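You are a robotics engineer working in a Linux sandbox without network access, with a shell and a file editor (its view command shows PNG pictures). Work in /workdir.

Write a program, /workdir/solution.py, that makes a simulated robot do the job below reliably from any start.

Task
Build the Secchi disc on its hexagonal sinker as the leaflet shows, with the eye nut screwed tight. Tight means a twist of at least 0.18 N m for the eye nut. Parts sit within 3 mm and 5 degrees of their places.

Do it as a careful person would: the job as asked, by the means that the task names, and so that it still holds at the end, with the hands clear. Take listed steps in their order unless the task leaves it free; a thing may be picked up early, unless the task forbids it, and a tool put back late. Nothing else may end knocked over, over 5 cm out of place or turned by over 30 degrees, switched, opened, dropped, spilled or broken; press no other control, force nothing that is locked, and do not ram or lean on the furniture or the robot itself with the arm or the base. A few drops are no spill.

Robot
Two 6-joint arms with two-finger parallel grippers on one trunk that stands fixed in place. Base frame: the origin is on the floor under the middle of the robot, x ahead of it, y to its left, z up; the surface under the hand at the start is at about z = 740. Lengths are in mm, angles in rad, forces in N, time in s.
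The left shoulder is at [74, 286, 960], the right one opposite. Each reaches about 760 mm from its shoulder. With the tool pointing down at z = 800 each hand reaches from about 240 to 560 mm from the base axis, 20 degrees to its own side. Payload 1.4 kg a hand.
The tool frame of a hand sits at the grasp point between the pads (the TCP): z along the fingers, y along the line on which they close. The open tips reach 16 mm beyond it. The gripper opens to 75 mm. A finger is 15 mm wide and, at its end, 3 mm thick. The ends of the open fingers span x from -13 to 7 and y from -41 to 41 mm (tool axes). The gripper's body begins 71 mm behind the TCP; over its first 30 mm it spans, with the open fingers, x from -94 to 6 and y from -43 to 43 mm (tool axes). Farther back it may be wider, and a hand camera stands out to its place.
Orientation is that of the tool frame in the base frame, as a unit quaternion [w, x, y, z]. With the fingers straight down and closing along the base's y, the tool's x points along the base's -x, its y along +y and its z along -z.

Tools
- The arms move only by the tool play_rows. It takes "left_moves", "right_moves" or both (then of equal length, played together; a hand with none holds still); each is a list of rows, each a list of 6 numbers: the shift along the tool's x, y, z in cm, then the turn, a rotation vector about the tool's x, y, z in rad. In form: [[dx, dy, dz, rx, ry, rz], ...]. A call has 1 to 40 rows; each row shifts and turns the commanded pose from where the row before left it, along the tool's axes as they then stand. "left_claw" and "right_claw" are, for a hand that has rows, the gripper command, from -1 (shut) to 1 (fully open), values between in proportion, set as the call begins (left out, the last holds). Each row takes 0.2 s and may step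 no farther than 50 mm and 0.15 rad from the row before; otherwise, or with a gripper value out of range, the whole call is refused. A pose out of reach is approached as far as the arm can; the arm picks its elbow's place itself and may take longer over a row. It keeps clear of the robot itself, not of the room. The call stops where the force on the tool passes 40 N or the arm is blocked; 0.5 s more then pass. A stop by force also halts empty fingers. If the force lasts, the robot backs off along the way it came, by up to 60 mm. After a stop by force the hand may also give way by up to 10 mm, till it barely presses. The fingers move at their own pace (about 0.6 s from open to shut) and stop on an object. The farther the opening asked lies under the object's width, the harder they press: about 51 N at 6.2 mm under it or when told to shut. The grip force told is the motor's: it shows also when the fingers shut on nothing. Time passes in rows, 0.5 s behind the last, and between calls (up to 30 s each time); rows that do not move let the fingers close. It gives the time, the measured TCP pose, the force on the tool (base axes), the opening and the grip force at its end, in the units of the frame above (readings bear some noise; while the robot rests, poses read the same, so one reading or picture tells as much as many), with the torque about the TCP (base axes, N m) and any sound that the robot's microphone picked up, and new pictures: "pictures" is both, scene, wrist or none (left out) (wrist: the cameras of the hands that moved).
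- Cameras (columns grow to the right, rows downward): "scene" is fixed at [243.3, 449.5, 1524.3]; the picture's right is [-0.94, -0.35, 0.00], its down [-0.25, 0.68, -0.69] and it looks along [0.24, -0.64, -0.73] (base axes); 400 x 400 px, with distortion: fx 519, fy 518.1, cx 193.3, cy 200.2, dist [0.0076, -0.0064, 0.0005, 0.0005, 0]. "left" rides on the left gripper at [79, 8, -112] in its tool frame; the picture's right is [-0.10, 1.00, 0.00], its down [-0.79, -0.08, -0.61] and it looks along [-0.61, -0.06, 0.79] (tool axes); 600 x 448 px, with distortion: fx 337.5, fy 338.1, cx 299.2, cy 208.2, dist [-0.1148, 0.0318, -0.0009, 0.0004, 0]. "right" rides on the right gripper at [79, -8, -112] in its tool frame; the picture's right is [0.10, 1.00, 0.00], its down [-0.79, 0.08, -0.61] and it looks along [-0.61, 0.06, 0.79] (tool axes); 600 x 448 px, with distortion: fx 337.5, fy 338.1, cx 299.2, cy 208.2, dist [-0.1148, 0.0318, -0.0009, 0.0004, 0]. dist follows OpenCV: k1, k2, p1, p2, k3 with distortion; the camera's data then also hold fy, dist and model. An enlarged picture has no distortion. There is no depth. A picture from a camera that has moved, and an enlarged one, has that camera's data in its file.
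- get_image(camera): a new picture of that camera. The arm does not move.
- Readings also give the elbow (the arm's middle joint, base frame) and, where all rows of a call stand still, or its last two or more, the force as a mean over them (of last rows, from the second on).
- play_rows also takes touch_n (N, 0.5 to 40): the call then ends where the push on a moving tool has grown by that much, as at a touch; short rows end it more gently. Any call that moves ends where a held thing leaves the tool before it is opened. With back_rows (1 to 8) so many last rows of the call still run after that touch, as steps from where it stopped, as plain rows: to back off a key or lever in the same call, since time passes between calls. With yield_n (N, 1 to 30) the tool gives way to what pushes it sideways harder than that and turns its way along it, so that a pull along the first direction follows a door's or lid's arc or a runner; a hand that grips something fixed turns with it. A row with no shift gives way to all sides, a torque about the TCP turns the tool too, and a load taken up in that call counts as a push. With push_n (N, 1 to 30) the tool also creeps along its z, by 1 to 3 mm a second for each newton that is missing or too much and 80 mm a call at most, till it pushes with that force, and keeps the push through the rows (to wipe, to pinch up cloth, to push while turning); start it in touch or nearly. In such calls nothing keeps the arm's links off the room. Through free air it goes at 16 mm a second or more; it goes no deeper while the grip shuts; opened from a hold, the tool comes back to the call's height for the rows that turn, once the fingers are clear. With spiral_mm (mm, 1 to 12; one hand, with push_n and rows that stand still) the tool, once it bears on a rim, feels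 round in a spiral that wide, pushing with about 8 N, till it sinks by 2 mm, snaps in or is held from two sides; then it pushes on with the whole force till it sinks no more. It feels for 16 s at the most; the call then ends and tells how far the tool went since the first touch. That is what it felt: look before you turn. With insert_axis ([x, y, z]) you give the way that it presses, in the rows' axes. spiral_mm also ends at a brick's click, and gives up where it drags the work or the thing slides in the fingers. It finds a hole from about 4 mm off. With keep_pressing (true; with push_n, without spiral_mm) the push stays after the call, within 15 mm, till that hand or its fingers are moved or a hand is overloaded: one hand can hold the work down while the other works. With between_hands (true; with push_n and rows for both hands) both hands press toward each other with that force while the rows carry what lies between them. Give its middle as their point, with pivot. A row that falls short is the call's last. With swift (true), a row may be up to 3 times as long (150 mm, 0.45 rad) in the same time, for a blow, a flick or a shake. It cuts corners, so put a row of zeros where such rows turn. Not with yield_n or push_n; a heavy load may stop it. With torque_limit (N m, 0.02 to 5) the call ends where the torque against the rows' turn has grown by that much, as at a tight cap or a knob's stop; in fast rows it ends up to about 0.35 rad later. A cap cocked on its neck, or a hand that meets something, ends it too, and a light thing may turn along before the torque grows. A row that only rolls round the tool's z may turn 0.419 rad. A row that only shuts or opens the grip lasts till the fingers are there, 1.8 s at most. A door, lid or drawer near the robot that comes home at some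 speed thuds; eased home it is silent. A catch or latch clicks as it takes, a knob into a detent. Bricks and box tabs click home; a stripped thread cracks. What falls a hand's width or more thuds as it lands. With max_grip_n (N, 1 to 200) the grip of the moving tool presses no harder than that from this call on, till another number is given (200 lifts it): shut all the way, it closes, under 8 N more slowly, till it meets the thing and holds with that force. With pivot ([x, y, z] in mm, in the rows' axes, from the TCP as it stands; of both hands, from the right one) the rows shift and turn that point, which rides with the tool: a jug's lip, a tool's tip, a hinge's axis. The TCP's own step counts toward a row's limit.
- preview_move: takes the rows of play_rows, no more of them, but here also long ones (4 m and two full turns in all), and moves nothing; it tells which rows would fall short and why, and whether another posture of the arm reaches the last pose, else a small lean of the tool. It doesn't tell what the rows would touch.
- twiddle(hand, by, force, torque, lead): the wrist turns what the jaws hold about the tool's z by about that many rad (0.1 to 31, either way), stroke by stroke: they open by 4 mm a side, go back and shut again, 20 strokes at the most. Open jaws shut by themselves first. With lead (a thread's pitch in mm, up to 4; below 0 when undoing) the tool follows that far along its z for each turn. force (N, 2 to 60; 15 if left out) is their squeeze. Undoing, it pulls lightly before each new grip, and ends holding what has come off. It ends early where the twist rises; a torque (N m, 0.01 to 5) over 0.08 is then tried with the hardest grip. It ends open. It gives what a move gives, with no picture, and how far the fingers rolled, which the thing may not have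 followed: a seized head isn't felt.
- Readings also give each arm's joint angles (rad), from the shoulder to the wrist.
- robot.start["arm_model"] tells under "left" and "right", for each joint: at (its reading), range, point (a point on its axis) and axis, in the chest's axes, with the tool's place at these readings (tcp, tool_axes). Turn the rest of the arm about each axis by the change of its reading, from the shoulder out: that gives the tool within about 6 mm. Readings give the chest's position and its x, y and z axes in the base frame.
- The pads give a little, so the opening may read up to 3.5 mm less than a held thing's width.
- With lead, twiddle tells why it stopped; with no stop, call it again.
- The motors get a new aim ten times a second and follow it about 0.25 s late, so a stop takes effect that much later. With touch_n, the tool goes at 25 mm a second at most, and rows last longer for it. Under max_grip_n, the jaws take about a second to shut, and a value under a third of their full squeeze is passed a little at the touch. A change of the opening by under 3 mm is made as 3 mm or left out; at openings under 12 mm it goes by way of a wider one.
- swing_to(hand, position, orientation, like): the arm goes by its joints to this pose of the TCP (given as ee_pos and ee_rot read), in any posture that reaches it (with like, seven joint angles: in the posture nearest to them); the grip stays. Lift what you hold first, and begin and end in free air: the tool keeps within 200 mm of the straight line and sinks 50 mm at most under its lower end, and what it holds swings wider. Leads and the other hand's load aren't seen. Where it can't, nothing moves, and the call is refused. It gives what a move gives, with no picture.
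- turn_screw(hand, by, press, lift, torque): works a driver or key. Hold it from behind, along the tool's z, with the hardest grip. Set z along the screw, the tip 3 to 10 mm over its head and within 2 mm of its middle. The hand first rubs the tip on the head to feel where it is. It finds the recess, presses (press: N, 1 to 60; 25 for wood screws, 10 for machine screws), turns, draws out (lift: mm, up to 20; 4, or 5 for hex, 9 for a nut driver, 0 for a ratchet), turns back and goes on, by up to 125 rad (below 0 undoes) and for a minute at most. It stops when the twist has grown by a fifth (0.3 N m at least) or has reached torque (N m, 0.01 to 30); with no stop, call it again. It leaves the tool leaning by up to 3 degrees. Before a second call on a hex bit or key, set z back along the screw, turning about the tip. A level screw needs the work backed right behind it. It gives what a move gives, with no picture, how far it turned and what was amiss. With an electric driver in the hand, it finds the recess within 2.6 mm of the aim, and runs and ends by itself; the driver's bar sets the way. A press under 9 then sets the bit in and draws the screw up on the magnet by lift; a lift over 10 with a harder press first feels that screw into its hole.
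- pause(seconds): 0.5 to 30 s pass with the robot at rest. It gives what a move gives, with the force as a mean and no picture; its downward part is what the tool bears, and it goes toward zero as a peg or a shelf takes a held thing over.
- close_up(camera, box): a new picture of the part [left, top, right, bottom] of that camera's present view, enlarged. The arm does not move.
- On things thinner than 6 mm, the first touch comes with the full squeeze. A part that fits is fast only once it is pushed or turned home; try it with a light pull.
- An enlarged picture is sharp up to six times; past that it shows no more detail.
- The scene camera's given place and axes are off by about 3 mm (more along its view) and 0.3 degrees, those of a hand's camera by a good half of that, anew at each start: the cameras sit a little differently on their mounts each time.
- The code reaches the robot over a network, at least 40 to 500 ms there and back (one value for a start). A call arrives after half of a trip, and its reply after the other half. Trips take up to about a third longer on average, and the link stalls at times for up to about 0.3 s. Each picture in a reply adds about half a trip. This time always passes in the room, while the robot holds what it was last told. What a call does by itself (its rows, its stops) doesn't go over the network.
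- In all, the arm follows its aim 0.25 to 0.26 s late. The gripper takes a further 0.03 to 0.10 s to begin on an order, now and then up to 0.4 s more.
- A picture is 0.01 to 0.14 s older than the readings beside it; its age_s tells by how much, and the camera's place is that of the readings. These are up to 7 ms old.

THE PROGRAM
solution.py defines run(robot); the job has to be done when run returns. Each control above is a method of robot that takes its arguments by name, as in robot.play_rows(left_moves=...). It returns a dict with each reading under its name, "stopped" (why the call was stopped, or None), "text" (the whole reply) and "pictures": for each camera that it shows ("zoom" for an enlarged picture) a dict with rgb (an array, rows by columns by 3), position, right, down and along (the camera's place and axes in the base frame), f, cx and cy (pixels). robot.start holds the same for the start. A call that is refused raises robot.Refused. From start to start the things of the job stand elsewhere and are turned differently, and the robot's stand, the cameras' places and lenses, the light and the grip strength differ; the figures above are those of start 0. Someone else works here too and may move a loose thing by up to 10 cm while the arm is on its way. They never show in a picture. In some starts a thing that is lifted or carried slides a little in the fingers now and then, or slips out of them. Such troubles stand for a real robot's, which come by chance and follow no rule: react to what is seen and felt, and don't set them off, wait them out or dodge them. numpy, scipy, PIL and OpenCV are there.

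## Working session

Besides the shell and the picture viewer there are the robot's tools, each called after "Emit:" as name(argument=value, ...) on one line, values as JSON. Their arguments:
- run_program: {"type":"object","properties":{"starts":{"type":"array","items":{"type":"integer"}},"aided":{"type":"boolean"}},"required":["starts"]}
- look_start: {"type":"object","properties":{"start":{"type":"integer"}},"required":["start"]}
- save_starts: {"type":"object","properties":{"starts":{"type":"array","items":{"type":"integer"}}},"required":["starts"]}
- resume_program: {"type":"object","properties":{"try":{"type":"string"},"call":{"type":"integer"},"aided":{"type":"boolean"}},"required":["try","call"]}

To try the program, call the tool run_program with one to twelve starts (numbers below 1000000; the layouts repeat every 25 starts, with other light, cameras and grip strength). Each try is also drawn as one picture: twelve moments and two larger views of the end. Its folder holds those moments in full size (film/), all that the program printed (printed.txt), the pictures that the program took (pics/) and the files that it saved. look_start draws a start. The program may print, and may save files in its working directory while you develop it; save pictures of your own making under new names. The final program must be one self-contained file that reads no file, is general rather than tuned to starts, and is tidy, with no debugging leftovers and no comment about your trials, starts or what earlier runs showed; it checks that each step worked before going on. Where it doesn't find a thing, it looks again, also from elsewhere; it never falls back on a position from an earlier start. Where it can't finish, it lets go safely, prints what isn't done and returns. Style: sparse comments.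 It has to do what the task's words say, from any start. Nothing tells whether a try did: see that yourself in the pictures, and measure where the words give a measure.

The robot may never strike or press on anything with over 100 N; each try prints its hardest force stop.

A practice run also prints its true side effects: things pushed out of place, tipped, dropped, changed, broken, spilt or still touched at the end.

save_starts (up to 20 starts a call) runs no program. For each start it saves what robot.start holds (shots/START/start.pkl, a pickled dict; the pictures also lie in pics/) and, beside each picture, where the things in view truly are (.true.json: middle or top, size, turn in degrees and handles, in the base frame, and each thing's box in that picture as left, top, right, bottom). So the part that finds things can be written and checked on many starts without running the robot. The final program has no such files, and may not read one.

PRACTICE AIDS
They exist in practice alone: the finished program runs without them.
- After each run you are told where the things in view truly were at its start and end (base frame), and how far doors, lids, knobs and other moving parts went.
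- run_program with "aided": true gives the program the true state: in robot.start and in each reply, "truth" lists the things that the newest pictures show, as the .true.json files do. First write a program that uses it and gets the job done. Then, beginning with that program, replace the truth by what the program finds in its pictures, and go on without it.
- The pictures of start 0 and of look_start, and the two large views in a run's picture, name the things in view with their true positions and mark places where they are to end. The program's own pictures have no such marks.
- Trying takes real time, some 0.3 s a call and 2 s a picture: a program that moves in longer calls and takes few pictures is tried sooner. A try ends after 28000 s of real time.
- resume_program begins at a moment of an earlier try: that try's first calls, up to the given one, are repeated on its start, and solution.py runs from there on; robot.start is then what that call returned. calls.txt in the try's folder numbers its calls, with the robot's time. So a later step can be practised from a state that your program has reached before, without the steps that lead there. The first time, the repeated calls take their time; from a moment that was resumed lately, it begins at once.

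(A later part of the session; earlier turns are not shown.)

```bash
cd /workdir; ls; ls dev runs; wc -l dev/*.py; cat runs/012_start24/printed.txt
```

```text
__pycache__
build.sh
dev
dv.py
gt.py
gt32.pkl
gt57.pkl
gt7.pkl
kin0.py
m.png
m_left.png
m_right.png
m_scene.png
mont.py
pics
reg.py
runs
shots
solution.py
start0
t.py
tab.py
dev:
arm.py
cam.py
dbg.py
e1.py
e2.py
e3.py
e4.py
e5.py
e6.py
e7.py
e8.py
fit.py
fit0.py
kin.py
mot0.py
shapes.py
world0.py

runs:
002_start1
004_start7
005_start7
006_start7
007_start32
007_start57
007_start7
008_start1
008_start7
009_start24
010_start24
011_start24
011_start49
012_start24
  174 dev/arm.py
   69 dev/cam.py
   44 dev/dbg.py
   18 dev/e1.py
   22 dev/e2.py
   26 dev/e3.py
   37 dev/e4.py
    7 dev/e5.py
   23 dev/e6.py
   23 dev/e7.py
   35 dev/e8.py
  138 dev/fit.py
   96 dev/fit0.py
   90 dev/kin.py
   33 dev/mot0.py
   91 dev/shapes.py
   50 dev/world0.py
  976 total
cal right [-0.13  1.62 -0.44] [ 0.12 -1.31 -3.51] [23.65 23.27 21.73] 0.84 417
cal right [ 0.35 -0.25  0.07] [-0.94  1.83 -1.39] [2.35 2.75 2.38] 0.83 443
cal right [ 0.58 -0.47 -0.05] [0.39 0.9  3.18] [2.18 2.65 1.77] 0.77 367
cal right [ 0.02 -0.42 -0.06] [ 0.35 -1.67  1.45] [2.87 2.09 3.62] 0.92 145
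[ 0.01 -0.01 -0.01  0.05  0.77 -0.52] 0.8541013382632157
[ 506.5  -144.3   755.48]
True [ 0.24 -0.35  0.24]
held 0.86 52.49952084427352 [ 1.15  0.79 10.75] [-0.79 -0.   -0.61]
(array([ 0.28,  0.8 ,  1.53,  1.17,  1.58, -0.02]), np.float64(103.01619534271009))
(array([ 0.26,  0.05,  2.63, -0.13,  1.55, -0.03]), np.float64(325.4309861053446))
34.9
held 0.92 3.689163499390987 [ 1.6  -0.11  9.15] [-0.5  -0.01 -0.87]
[([346.0, -220.0, 790.0], 107.0, 2, [764.0, 816.0])]
cal right [-0.21 -0.01  0.03] [ 0.19 -0.33 -0.07] [1.3  1.42 0.97] 0.79 197
held 0.91 0.6280177732175188 [1.18 0.09 9.39] [-0.5  -0.01 -0.87]
True
cal right [-0.05  0.   -0.01] [ 0.32 -0.72  0.04] [0.69 0.89 0.46] 0.81 213
True
down None [-1.06 -0.72  3.01] [1.3  0.89 5.87] [ 0.1  0.7 -0.3] [0.02, 0.03, -0.02] 34.9 None [([491.0, -21.0, 862.0], 71.0, 2, [836.0, 888.0])]
down None [-0.47 -0.27  3.02] [1.62 1.44 3.87] [ 0.7 -0.2 -1. ] [0.01, 0.01, 0.01] 34.9 None [([491.0, -21.0, 862.0], 71.0, 2, [837.0, 888.0])]
down None [0.96 0.72 3.34] [0.43 1.38 1.58] [-0.3  0.1 -0.5] [0.01, 0.01, -0.03] 34.9 None [([493.0, -20.0, 862.0], 71.0, 2, [837.0, 888.0])]
down None [-0.29 -0.19  1.  ] [0.65 1.53 1.91] [-2.9 -1.5 -0.5] [-0.01, -0.02, 0.04] 34.9 None [([492.0, -21.0, 860.0], 71.0, 2, [835.0, 886.0])]
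down None [0.6  1.44 0.89] [ 0.04  0.22 -0.01] [0.1 0.1 0.8] [-0.02, 0.03, 0.02] 34.9 None [([493.0, -19.0, 860.0], 71.0, 2, [835.0, 886.0])]
down None [-0.28  0.33 -3.59] [ 0.79 -0.8   2.48] [1.  2.6 0.3] [-0.05, 0.1, -0.02] 34.9 None [([492.0, -20.0, 855.0], 71.0, 0, [830.0, 881.0])]
ccw None [ 1.72  0.13 -3.83] [-0.5  -0.77  2.79] [2.  2.  0.4] [-0.09, 0.03, -0.25] 34.9 None [([492.0, -20.0, 855.0], 76.0, 0, [830.0, 881.0])]
ccw None [ 5.78  3.36 -2.21] [-5.66 -3.99  1.23] [-4.6 -4.6 -2.4] [0.12, -0.06, 0.08] 15.3 None [([492.0, -20.0, 855.0], 5.0, 0, [830.0, 880.0])]
ccw None [ 4.8   1.6  -1.74] [-9.84 -5.4   0.85] [ 0.5  0.8 -1.5] [0.03, -0.15, -0.09] 7.6 None [([491.0, -21.0, 856.0], 14.0, 1, [830.0, 881.0])]
ccw None [ 3.41  1.67 -1.43] [-12.91  -7.21   0.53] [ 4.   2.5 -1.3] [0.06, -0.13, -0.07] 7.6 None [([490.0, -21.0, 856.0], 26.0, 1, [830.0, 881.0])]
ccw None [ 0.5   0.74 -0.57] [-13.06  -8.09  -0.31] [ 4.6  3.3 -2.2] [0.04, -0.13, -0.05] 7.6 None [([488.0, -23.0, 856.0], 38.0, 2, [830.0, 882.0])]
ccw None [-2.52 -0.83  0.06] [-10.38  -7.82  -0.97] [-1.1  0.6 -1.8] [0.07, -0.18, -0.07] 7.6 None [([487.0, -24.0, 857.0], 49.0, 4, [830.0, 883.0])]
ccw None [-1.94 -0.69  0.13] [-8.5  -7.65 -1.11] [-2.3 -0.4 -2.1] [0.06, -0.2, -0.08] 7.6 None [([488.0, -25.0, 857.0], 61.0, 4, [831.0, 883.0])]
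ccw None [-2.77  0.41  0.8 ] [-6.08 -8.03 -1.82] [-5.1 -1.1 -1.8] [0.03, -0.03, -0.03] 7.6 None [([488.0, -25.0, 858.0], 73.0, 4, [831.0, 884.0])]
ccw None [-0.98  0.1   0.89] [-4.97 -8.39 -1.92] [-4.1 -0.1 -2.4] [0.03, -0.02, -0.08] 7.6 None [([491.0, -25.0, 858.0], 84.0, 4, [831.0, 884.0])]
cw None [0.69 2.15 0.18] [-5.97 -9.82 -1.18] [-0.8 -0.4 -1.6] [0.01, 0.0, 0.08] 7.6 None [([492.0, -23.0, 857.0], 73.0, 5, [830.0, 884.0])]
cw None [0.82 0.46 0.1 ] [ -6.92 -10.09  -1.1 ] [ 1.6  0.1 -0.5] [0.04, 0.01, 0.08] 7.6 None [([491.0, -24.0, 857.0], 61.0, 4, [830.0, 883.0])]
cw None [ 1.24 -0.19  0.2 ] [-8.17 -9.86 -1.19] [ 4.3  3.1 -0.6] [0.07, -0.03, 0.02] 7.6 None [([490.0, -23.0, 857.0], 49.0, 4, [830.0, 883.0])]
cw None [ 0.14 -1.25  0.03] [-8.65 -8.39 -1.01] [ 3.2  2.4 -0.4] [0.06, 0.01, 0.07] 7.6 None [([488.0, -24.0, 857.0], 39.0, 3, [831.0, 883.0])]
cw None [-0.72 -1.12 -0.27] [-8.05 -7.03 -0.67] [-5.  -2.7 -2. ] [0.11, -0.1, 0.08] 7.6 None [([487.0, -24.0, 857.0], 27.0, 4, [830.0, 883.0])]
cw None [-1.09 -0.93  0.11] [-7.16 -5.86 -1.03] [ 0.6 -0.6 -0.3] [0.15, 0.02, 0.1] 7.6 None [([486.0, -23.0, 857.0], 16.0, 4, [830.0, 883.0])]
cw None [-0.8  -0.11 -0.1 ] [-6.66 -5.69 -0.86] [-0.8 -2.9 -2.1] [0.13, -0.02, 0.08] 7.6 None [([486.0, -21.0, 857.0], 4.0, 3, [831.0, 883.0])]
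cw None [-0.59 -0.03  0.12] [-6.32 -5.43 -1.09] [0.9 0.5 0.1] [0.07, 0.06, 0.08] 7.6 None [([486.0, -20.0, 857.0], -7.0, 3, [830.0, 883.0])]
cw None [ 0.02 -0.08 -0.07] [-6.59 -5.   -0.91] [ 0.  -0.2 -0.3] [0.07, 0.06, 0.07] 7.6 None [([487.0, -19.0, 857.0], -19.0, 3, [830.0, 883.0])]
open None [-3.35 -3.62 -0.51] [-3.59 -2.   -0.51] [-2.3 -2.2 -0.5] [0.1, 0.04, 0.01] 54.6 None [([492.0, -20.0, 855.0], -19.0, 0, [830.0, 880.0])]
away None [-15.72   1.75  19.96] [-1.37 -0.34  5.7 ] [ 2.   0.9 -0.4] [0.05, 0.01, 0.04] 54.6 None [([492.0, -20.0, 855.0], -19.0, 0, [830.0, 880.0])]
```

```bash
cd /workdir; cat dev/kin.py dev/cam.py dev/fit.py dev/shapes.py
```

```text
import numpy as np
import cv2
from scipy.optimize import minimize
from scipy.spatial.transform import Rotation as Rot

UP = np.array([0.0, 0.0, 1.0])
Q_LOW = np.array([-2.583, -1.535, 0.035, -1.535, 0.035, -2.059])
Q_HIGH = np.array([3.019, 2.059, 3.054, 1.535, 3.106, 2.059])
UPPER, FORE, FORE_BEND = 264.0, np.hypot(245.0, 60.0), np.arctan2(60.0, 245.0)


def rot(v):
    return cv2.Rodrigues(np.asarray(v, float).reshape(3))[0]


def rotvec(R):
    return Rot.from_matrix(R).as_rotvec()


def unit(v):
    v = np.asarray(v, float)
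    return v / np.linalg.norm(v)


def wrap(a):
    return (a + np.pi) % (2 * np.pi) - np.pi


def rx(a):
    c, s = np.cos(a), np.sin(a)
    return np.array([[1, 0, 0], [0, c, -s], [0, s, c]])


def ry(a):
    c, s = np.cos(a), np.sin(a)
    return np.array([[c, 0, s], [0, 1, 0], [-s, 0, c]])


def rz(a):
    c, s = np.cos(a), np.sin(a)
    return np.array([[c, -s, 0], [s, c, 0], [0, 0, 1]])


DOWN = np.diag([-1.0, 1.0, -1.0])


def tool_rot(yaw, lean=0.0, bank=0.0):
    """Fingers down, leaning by `lean` toward the heading `yaw`."""
    return rz(yaw) @ rx(bank) @ ry(-lean) @ DOWN


def forward(side, q):
    """TCP, tool axes, joint points and joint axes; side is +1 (left) or -1 (right)."""
    R = rz(-side * q[0])
    base = np.array([60.0, 300.0 * side, 960.0])
    shoulder = base + 20 * R[:, 0]
    pitch = R[:, 1]
    R = R @ ry(q[1])
    elbow = shoulder + R @ [0, 0, UPPER]
    R = R @ ry(q[2] - np.pi / 2)
    wrist = elbow + R @ [245.0, 0, 60.0]
    R = R @ ry(q[3] - np.pi / 2)
    knuckle = wrist + R @ [0, 0, -74.0]
    swivel = side * R[:, 0]
    R = R @ rx(side * (q[4] - np.pi / 2))
    roll = side * R[:, 2]
    R = R @ rz(side * q[5])
    tcp = knuckle + R @ [-44.0, 0, -166.3]
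    points = np.array([base, shoulder, elbow, wrist, knuckle, knuckle])
    axes = np.array([-side * UP, pitch, pitch, pitch, swivel, roll])
    return tcp, R @ DOWN, points, axes


def inverse(side, p, R):
    """Elbow-up joint angles and the spare reach in mm (below 0: out of reach)."""
    knuckle = p - 44.0 * R[:, 0] - 166.3 * R[:, 2] - [60.0, 300.0 * side, 960.0]
    az = np.arctan2(knuckle[1], knuckle[0])
    A = rz(-az)
    k, L = A @ knuckle, A @ R @ DOWN
    tilt = np.arctan2(L[0, 2], L[2, 2])
    swivel = -np.arcsin(np.clip(L[1, 2], -1, 1))
    M = rx(-swivel) @ ry(-tilt) @ L
    r, h = k[0] + 74 * np.sin(tilt) - 20, k[2] + 74 * np.cos(tilt)
    d = np.hypot(r, h)
    bend = np.arccos(np.clip((d * d - UPPER ** 2 - FORE ** 2) / (2 * UPPER * FORE), -1, 1))
    q1 = np.arctan2(r, h) - np.arctan2(FORE * np.sin(bend), UPPER + FORE * np.cos(bend))
    q2 = bend + FORE_BEND
    q = np.array([-side * az, q1, q2, wrap(tilt + np.pi - q1 - q2), np.pi / 2 + side * swivel,
                  side * np.arctan2(M[1, 0], M[0, 0])])
    return q, UPPER + FORE - d


class View:
    """A picture with its camera; the columns of R are the camera's right, down and along."""

    def __init__(self, pic):
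        self.rgb = np.ascontiguousarray(pic['rgb'])
        self.h, self.w = self.rgb.shape[:2]
        self.t = np.array(pic['position'], float)
        u, _, vt = np.linalg.svd(np.array([pic['right'], pic['down'], pic['along']], float).T)
        self.R = u @ vt
        self.f = np.array([pic['f'], pic.get('fy', pic['f'])], float)
        self.c = np.array([pic['cx'], pic['cy']], float)
        self.dist = np.array(pic.get('dist', np.zeros(5)), float)
        self.smooth = cv2.GaussianBlur(self.rgb.astype(np.float32), (0, 0), 0.8)
        self.hidden = np.zeros((self.h, self.w), np.uint8)

    def pixels(self, C):
        """Pixels of points given in the camera's axes."""
        z = np.maximum(C[..., 2], 1.0)
        x, y = C[..., 0] / z, C[..., 1] / z
        k1, k2, p1, p2, _ = self.dist
        r2 = np.minimum(x * x + y * y, 2.0)
        g = 1 + k1 * r2 + k2 * r2 * r2
        xd = x * g + 2 * p1 * x * y + p2 * (r2 + 2 * x * x)
        yd = y * g + p1 * (r2 + 2 * y * y) + 2 * p2 * x * y
        return np.stack([xd, yd], -1) * self.f + self.c

    def project(self, X):
        return self.pixels((np.asarray(X, float) - self.t) @ self.R)

    def rays(self, uv):
        uv = np.asarray(uv, float)
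        ones = np.ones_like(uv[..., :1])
        xy = (uv - self.c) / self.f
        for _ in range(8 if self.dist.any() else 0):
            xy = xy + (uv - self.pixels(np.concatenate([xy, ones], -1))) / self.f
        return np.concatenate([xy, ones], -1) @ self.R.T

    def on_level(self, uv, z):
        d = self.rays(uv)
        return self.t + d * ((z - self.t[2]) / np.minimum(d[..., 2:], -1e-6))

    def sees(self, X, margin=3):
        """Which points lie in the picture, clear of what is marked as hidden."""
        C = (np.asarray(X, float) - self.t) @ self.R
        u, v = np.moveaxis(np.rint(np.clip(self.pixels(C), -1e4, 1e4)).astype(int), -1, 0)
        ok = (C[..., 2] > 20) & (u >= margin) & (u < self.w - margin) & (v >= margin) & (v < self.h - margin)
        return ok & (self.hidden[np.clip(v, 0, self.h - 1), np.clip(u, 0, self.w - 1)] == 0)

    def hide(self, X, grow=0):
        """Marks the convex hull of these points as hidden."""
        X = np.asarray(X, float)
        X = X[(X - self.t) @ self.R[:, 2] > 10]
        if len(X) > 2:
            hull = cv2.convexHull(np.rint(np.clip(self.project(X), -2e4, 2e4)).astype(np.int32))
            cv2.fillConvexPoly(self.hidden, hull, 1)
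            if grow:
                cv2.polylines(self.hidden, [hull], True, 1, 2 * grow)

    def scale(self, X):
        """Pixels to a millimetre at this point."""
        return self.f[0] / max((X - self.t) @ self.R[:, 2], 20.0)


def sample(image, uv):
    """Bilinear values of an image at an (n, m, 2) array of pixels."""
    uv = uv.astype(np.float32)
    return cv2.remap(image, uv[..., 0], uv[..., 1], cv2.INTER_LINEAR, borderMode=cv2.BORDER_REPLICATE)


# An edge model is an array of rows: point, tangent, inward direction, colour that grows inward.
PLAIN = np.zeros(3)
GREEN = np.array([-0.9, 0.8, 0.1])
RED = np.array([0.8, -0.6, -0.2])
YELLOW = np.array([0.55, 0.25, -0.8])
DARK = np.array([-0.33, -0.33, -0.33])


def edge_rows(P, T, inward=PLAIN, cue=PLAIN):
    return np.concatenate([np.broadcast_to(a, P.shape) for a in (P, T, inward, cue)], 1)


def line(a, b, n, inward=PLAIN, cue=PLAIN):
    a, b = np.asarray(a, float), np.asarray(b, float)
    return edge_rows(a + np.linspace(0.08, 0.92, n)[:, None] * (b - a), unit(b - a), inward, cue)


def compass(n):
    a = (np.arange(n) + 0.5) * 2 * np.pi / n
    return np.stack([np.cos(a), np.sin(a), 0 * a], 1)


def circle(r, z, n):
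    e = compass(n)
    return edge_rows(r * e + z * UP, np.cross(UP, e))


def cylinder(eye, r, z0, z1, n, cue=PLAIN, creases=True):
    """The outline of an upright cylinder, and the near half of the rim that faces the eye."""
    e = compass(n)
    near = e @ eye > r
    out = []
    for z, facing, inward in ((z1, eye[2] > z1, -UP), (z0, eye[2] < z0, UP)):
        P, T = r * e + z * UP, np.cross(UP, e)
        out.append(edge_rows(P, T, -e if facing else inward, cue)[near != facing])
        if facing and creases:
            out.append(edge_rows(P, T)[near])
    d = np.hypot(eye[0], eye[1])
    for s in (-1, 1) if d > r else ():
        side = rz(s * np.arccos(r / d)) @ [eye[0] / d, eye[1] / d, 0]
        out.append(line(r * side + z0 * UP, r * side + z1 * UP, max(2, min(n, int(n * (z1 - z0) / r / 6))), -side, cue))
    return np.concatenate(out)


def prism(eye, r, z0, z1, foot):
    """The edges of a hexagonal prism with two corners on the x axis."""
    V = [rz(i * np.pi / 3) @ [r, 0, 0] for i in range(7)]
    facing = [(V[i] + V[i + 1]) @ (eye - V[i]) > 0 for i in range(6)]
    out = []
    for i in range(6):
        if facing[i] or not foot:
            out.append(line(V[i] + z1 * UP, V[i + 1] + z1 * UP, 10))
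        if facing[i] or facing[i - 1]:
            out.append(line(V[i] + z0 * UP, V[i] + z1 * UP, 5))
        if facing[i] and foot:
            out.append(line(V[i] + z0 * UP, V[i + 1] + z0 * UP, 10, UP, -GREEN))
    return np.concatenate(out)


def moved(E, R, t):
    return np.concatenate([E[:, :3] @ R.T + t, E[:, 3:6] @ R.T, E[:, 6:9] @ R.T, E[:, 9:]], 1)


def edge_profiles(view, E, steps):
    """Pixels, normals and edge strengths along the normals, for edges given in the base frame."""
    uv = view.project(E[:, :3])
    along = view.project(E[:, :3] + 0.1 * E[:, 3:6]) - uv
    along /= np.maximum(np.linalg.norm(along, axis=1), 1e-9)[:, None]
    normal = along[:, ::-1] * [1, -1]
    inward = view.project(E[:, :3] + 0.1 * E[:, 6:9]) - uv
    normal[(normal * inward).sum(1) < 0] *= -1
    at = uv[:, None] + np.r_[steps[0] - 1, steps[0] - 0.5, steps, steps[-1] + 0.5, steps[-1] + 1][:, None] * normal[:, None]
    colour = sum(sample(view.smooth, at + k * along[:, None]) for k in (-1.5, 0, 1.5)) / 3
    change, mean = (colour[:, 4:] - colour[:, :-4]) / 2, (colour[:, 4:] + colour[:, :-4]) / 2
    plain = np.linalg.norm(change, axis=2) / 1.7
    tinted = np.einsum('nkc,nc->nk', change * 120 / (mean + 20), E[:, 9:])
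    return uv, normal, np.where(E[:, 9:].any(1)[:, None], np.clip(tinted, 0, 2 * plain), plain)


def find_edges(view, E, reach):
    """The best edge pixel within reach of each model point, its normal and a weight."""
    steps = np.arange(-reach - 1, reach + 1.1, 0.5)
    uv, normal, s = edge_profiles(view, E, steps)
    peak = np.zeros(s.shape, bool)
    peak[:, 1:-1] = (s[:, 1:-1] >= s[:, :-2]) & (s[:, 1:-1] > s[:, 2:])
    merit = peak * s / (s + 8) * np.exp(-0.5 * (steps / (0.8 * reach)) ** 2)
    n, k = np.arange(len(s)), np.clip(merit.argmax(1), 1, len(steps) - 2)
    a, b, c = s[n, k - 1], s[n, k], s[n, k + 1]
    offset = steps[k] + np.clip(0.25 * (a - c) / np.minimum(a - 2 * b + c, -1e-6), -0.5, 0.5)
    return uv + offset[:, None] * normal, normal, np.clip((b * peak[n, k] - 1.5) / 4, 0, 1)


class Fit:
    """Fits a rigid shape to the edges in some views.

    x is the turn about the origin and the shift from the first guess (R, t), with prior covariance `cov`;
    `reaches` are the search distances in mm. `support` is the share of the model that lies on edges.
    """

    def __init__(self, views, shape, R, t, cov, reaches, start=None):
        cov = np.diag(np.square(cov)) if np.ndim(cov) == 1 else cov
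        prior = np.linalg.inv(cov)
        self.x = np.zeros(6) if start is None else np.array(start, float)
        self.cov, self.support, self.count = cov, 0.0, 0
        for reach in reaches:
            self.R, self.t = rot(self.x[:3]) @ R, t + self.x[3:]
            found = [self.match(v, shape, reach) for v in views]
            found = [f for f in found if f is not None]
            if not found:
                self.support, self.count = 0.0, 0
                break
            r, J, weight, spread, fine = (np.concatenate(k) for k in zip(*found))
            dx = np.zeros(6)
            for c in (2.5, 1.8, 1.3, 1, 1):
                w = weight / (1 + ((r + J @ dx) / (c * spread)) ** 2) ** 2 / (1.5 * spread) ** 2
                H = J.T @ (J * w[:, None]) + prior
                dx = -np.linalg.solve(H, J.T @ (w * r) + prior @ self.x)
            self.x = self.x + dx
            self.cov, self.count = np.linalg.inv(H), len(r)
            self.support = float(np.mean(weight * (np.abs(r + J @ dx) < fine)))
        self.R, self.t = rot(self.x[:3]) @ R, t + self.x[3:]

    def match(self, view, shape, reach):
        E = moved(shape((view.t - self.t) @ self.R), self.R, self.t)
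        E = E[view.sees(E[:, :3])]
        if len(E) < 4:
            return None
        P = E[:, :3]
        scale = view.f[0] / np.median((P - view.t) @ view.R[:, 2])
        pixels = float(np.clip(np.rint(reach * scale), 2, 45))
        seen, normal, weight = find_edges(view, E, pixels)
        uv = view.project(P)
        grad = np.stack([((view.project(P + 0.01 * e) - uv) * normal).sum(1) / 0.01 for e in np.eye(3)], 1)
        J = np.concatenate([np.cross(P - self.t, grad), grad], 1)
        ones = np.ones(len(P))
        return ((uv - seen) * normal).sum(1), J, weight, max(0.6, pixels / 4) * ones, max(0.9, 0.35 * scale) * ones


TABLE_Z, BOARD_Z = 740.0, 748.0
BOARD_HALF = np.array([105.0, 265.0])
BOARD_AT = np.array([0.0, 50.0, 0.0])  # places on the board count from the socket's foot
STAND_AT = np.array([0.0, 210.0, 16.0])
SOCKET_R, SOCKET_H, HEX_R, HEX_H, STUD_R, STUD_H = 39.3, 14.0, 28.9, 30.0, 3.9, 87.0
DISC_R, DISC_H, HUB_R, HUB_H = 100.0, 5.0, 14.0, 20.0
FINGER_BACK = ((22.5, -47.0), (11.1, -20.0), (7.2, -10.0), (5.6, 0.0), (3.1, 13.7))
FINGER_SLANT = ((-5.9, 14.0), (-17.9, 0.0), (-46.1, -42.0))


def finger_edges(gap):
    out = []
    for s in (-1, 1):
        back = [(6, s * (gap / 2 + y), z) for y, z in FINGER_BACK]
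        slant = [(x, s * gap / 2, z) for x, z in FINGER_SLANT]
        out += [line(a, b, n, [0, -s, 0], DARK) for a, b, n in zip(back, back[1:], (12, 4, 5, 7))]
        out += [line(a, b, n, [0, s, 0], DARK) for a, b, n in zip(slant, slant[1:], (7, 12))]
        out.append(line((6, s * (gap / 2 + 1.8), 15.2), (6, s * (gap / 2 + 0.6), 15.2), 2, -UP, DARK))
    return np.concatenate(out)


def hand_hulls(gap):
    """Convex pieces that cover what a hand's camera sees of the hand, in tool axes."""
    hulls = [[(x, y, z) for x in (-94, 8) for y in (-64, 64) for z in (-60, -100)]]
    for s in (-1, 1):
        for part in (((6, 0, 16), (6, 3, 16), (-6, 0, 16), (-26, 0, -10), (6, 7.5, -10), (6, 0, -10)),
                     ((-26, 0, -10), (6, 7.5, -10), (6, 0, -10), (-70, 0, -70), (6, 26, -52), (6, 26, -70), (6, 0, -70))):
            hulls.append([(x, s * (gap / 2 + y), z) for x, y, z in part])
    return [np.array(h, float) for h in hulls]


def board_edges(eye):
    V = [BOARD_AT + np.r_[BOARD_HALF * k, 0] for k in ((1, 1), (-1, 1), (-1, -1), (1, -1), (1, 1))]
    out = []
    for a, b in zip(V, V[1:]):
        inward = np.cross(UP, unit(b - a))
        shift = 0.4 * inward + (-7.3 if inward @ (eye - a) < 0 else -0.6) * UP
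        out.append(line(a + shift, b + shift, int(np.linalg.norm(b - a) / 6), inward, GREEN))
    return np.concatenate(out)


def stud_edges(eye, z0):
    side = unit(np.cross(UP, eye)) * STUD_R
    return np.concatenate([line(s * side + z0 * UP, s * side + (STUD_H - 2) * UP, 16) for s in (-1, 1)])


def sinker_edges(eye):
    return np.concatenate([prism(eye, SOCKET_R, 0, SOCKET_H, True), prism(eye, HEX_R, SOCKET_H, HEX_H - 0.3, False)])


def disc_edges(eye, n=90):
    out = [cylinder(eye, DISC_R, 0, DISC_H, n, creases=False), cylinder(eye, HUB_R, DISC_H, HUB_H, 24)]
    if eye[2] > DISC_H + 15:
        out += [line(rz(a) @ [22, 0, DISC_H], rz(a) @ [DISC_R, 0, DISC_H], 10) for a in np.arange(4) * np.pi / 2]
    return np.concatenate(out)


def not_behind_disc(E, eye, centre):
    P = E[:, :3]
    k = (centre[2] - P[:, 2]) / np.where(np.abs(eye[2] - P[:, 2]) < 1e-6, 1e-6, eye[2] - P[:, 2])
    through = P + k[:, None] * (eye - P) - centre
    return E[(k <= 0) | (k >= 1) | (np.hypot(through[:, 0], through[:, 1]) > DISC_R + 3)]


def greenness(rgb):
    f = cv2.GaussianBlur(rgb.astype(np.float32), (0, 0), 1.2)
    return (f[..., 1] - f[..., 0]) / (f[..., 1] + 15)


# The eye nut stands on its boss at the origin; its eye lies in the x-z plane.
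BOSS_R, BOSS_H, EYE_Z, EYE_R, WIRE_R = 12.0, 12.8, 31.0, 13.8, 3.95


def nut_depth(P):
    wire = np.hypot(np.hypot(P[..., 0], P[..., 2] - EYE_Z) - EYE_R, P[..., 1]) - WIRE_R
    boss = np.maximum(np.hypot(P[..., 0], P[..., 1]) - BOSS_R, np.abs(P[..., 2] - BOSS_H / 2 - 0.7) - BOSS_H / 2 - 0.7)
    return np.minimum(wire, boss)


def nut_edges(eye, n=40):
    e = compass(n)[:, [0, 2, 1]]
    C, T = EYE_R * e + EYE_Z * UP, np.cross([0, 1, 0], e)
    out = np.cross(T, eye - C)
    out /= np.linalg.norm(out, axis=1)[:, None]
    E = np.concatenate([edge_rows(C + WIRE_R * out, T, -out), edge_rows(C - WIRE_R * out, T, out),
                        cylinder(eye, BOSS_R, 0, BOSS_H, n)])
    toward = eye - E[:, :3]
    toward /= np.linalg.norm(toward, axis=1)[:, None]
    return E[nut_depth(E[:, None, :3] + np.arange(0, 42, 2.0)[:, None] * toward[:, None]).min(1) > -0.75]
```

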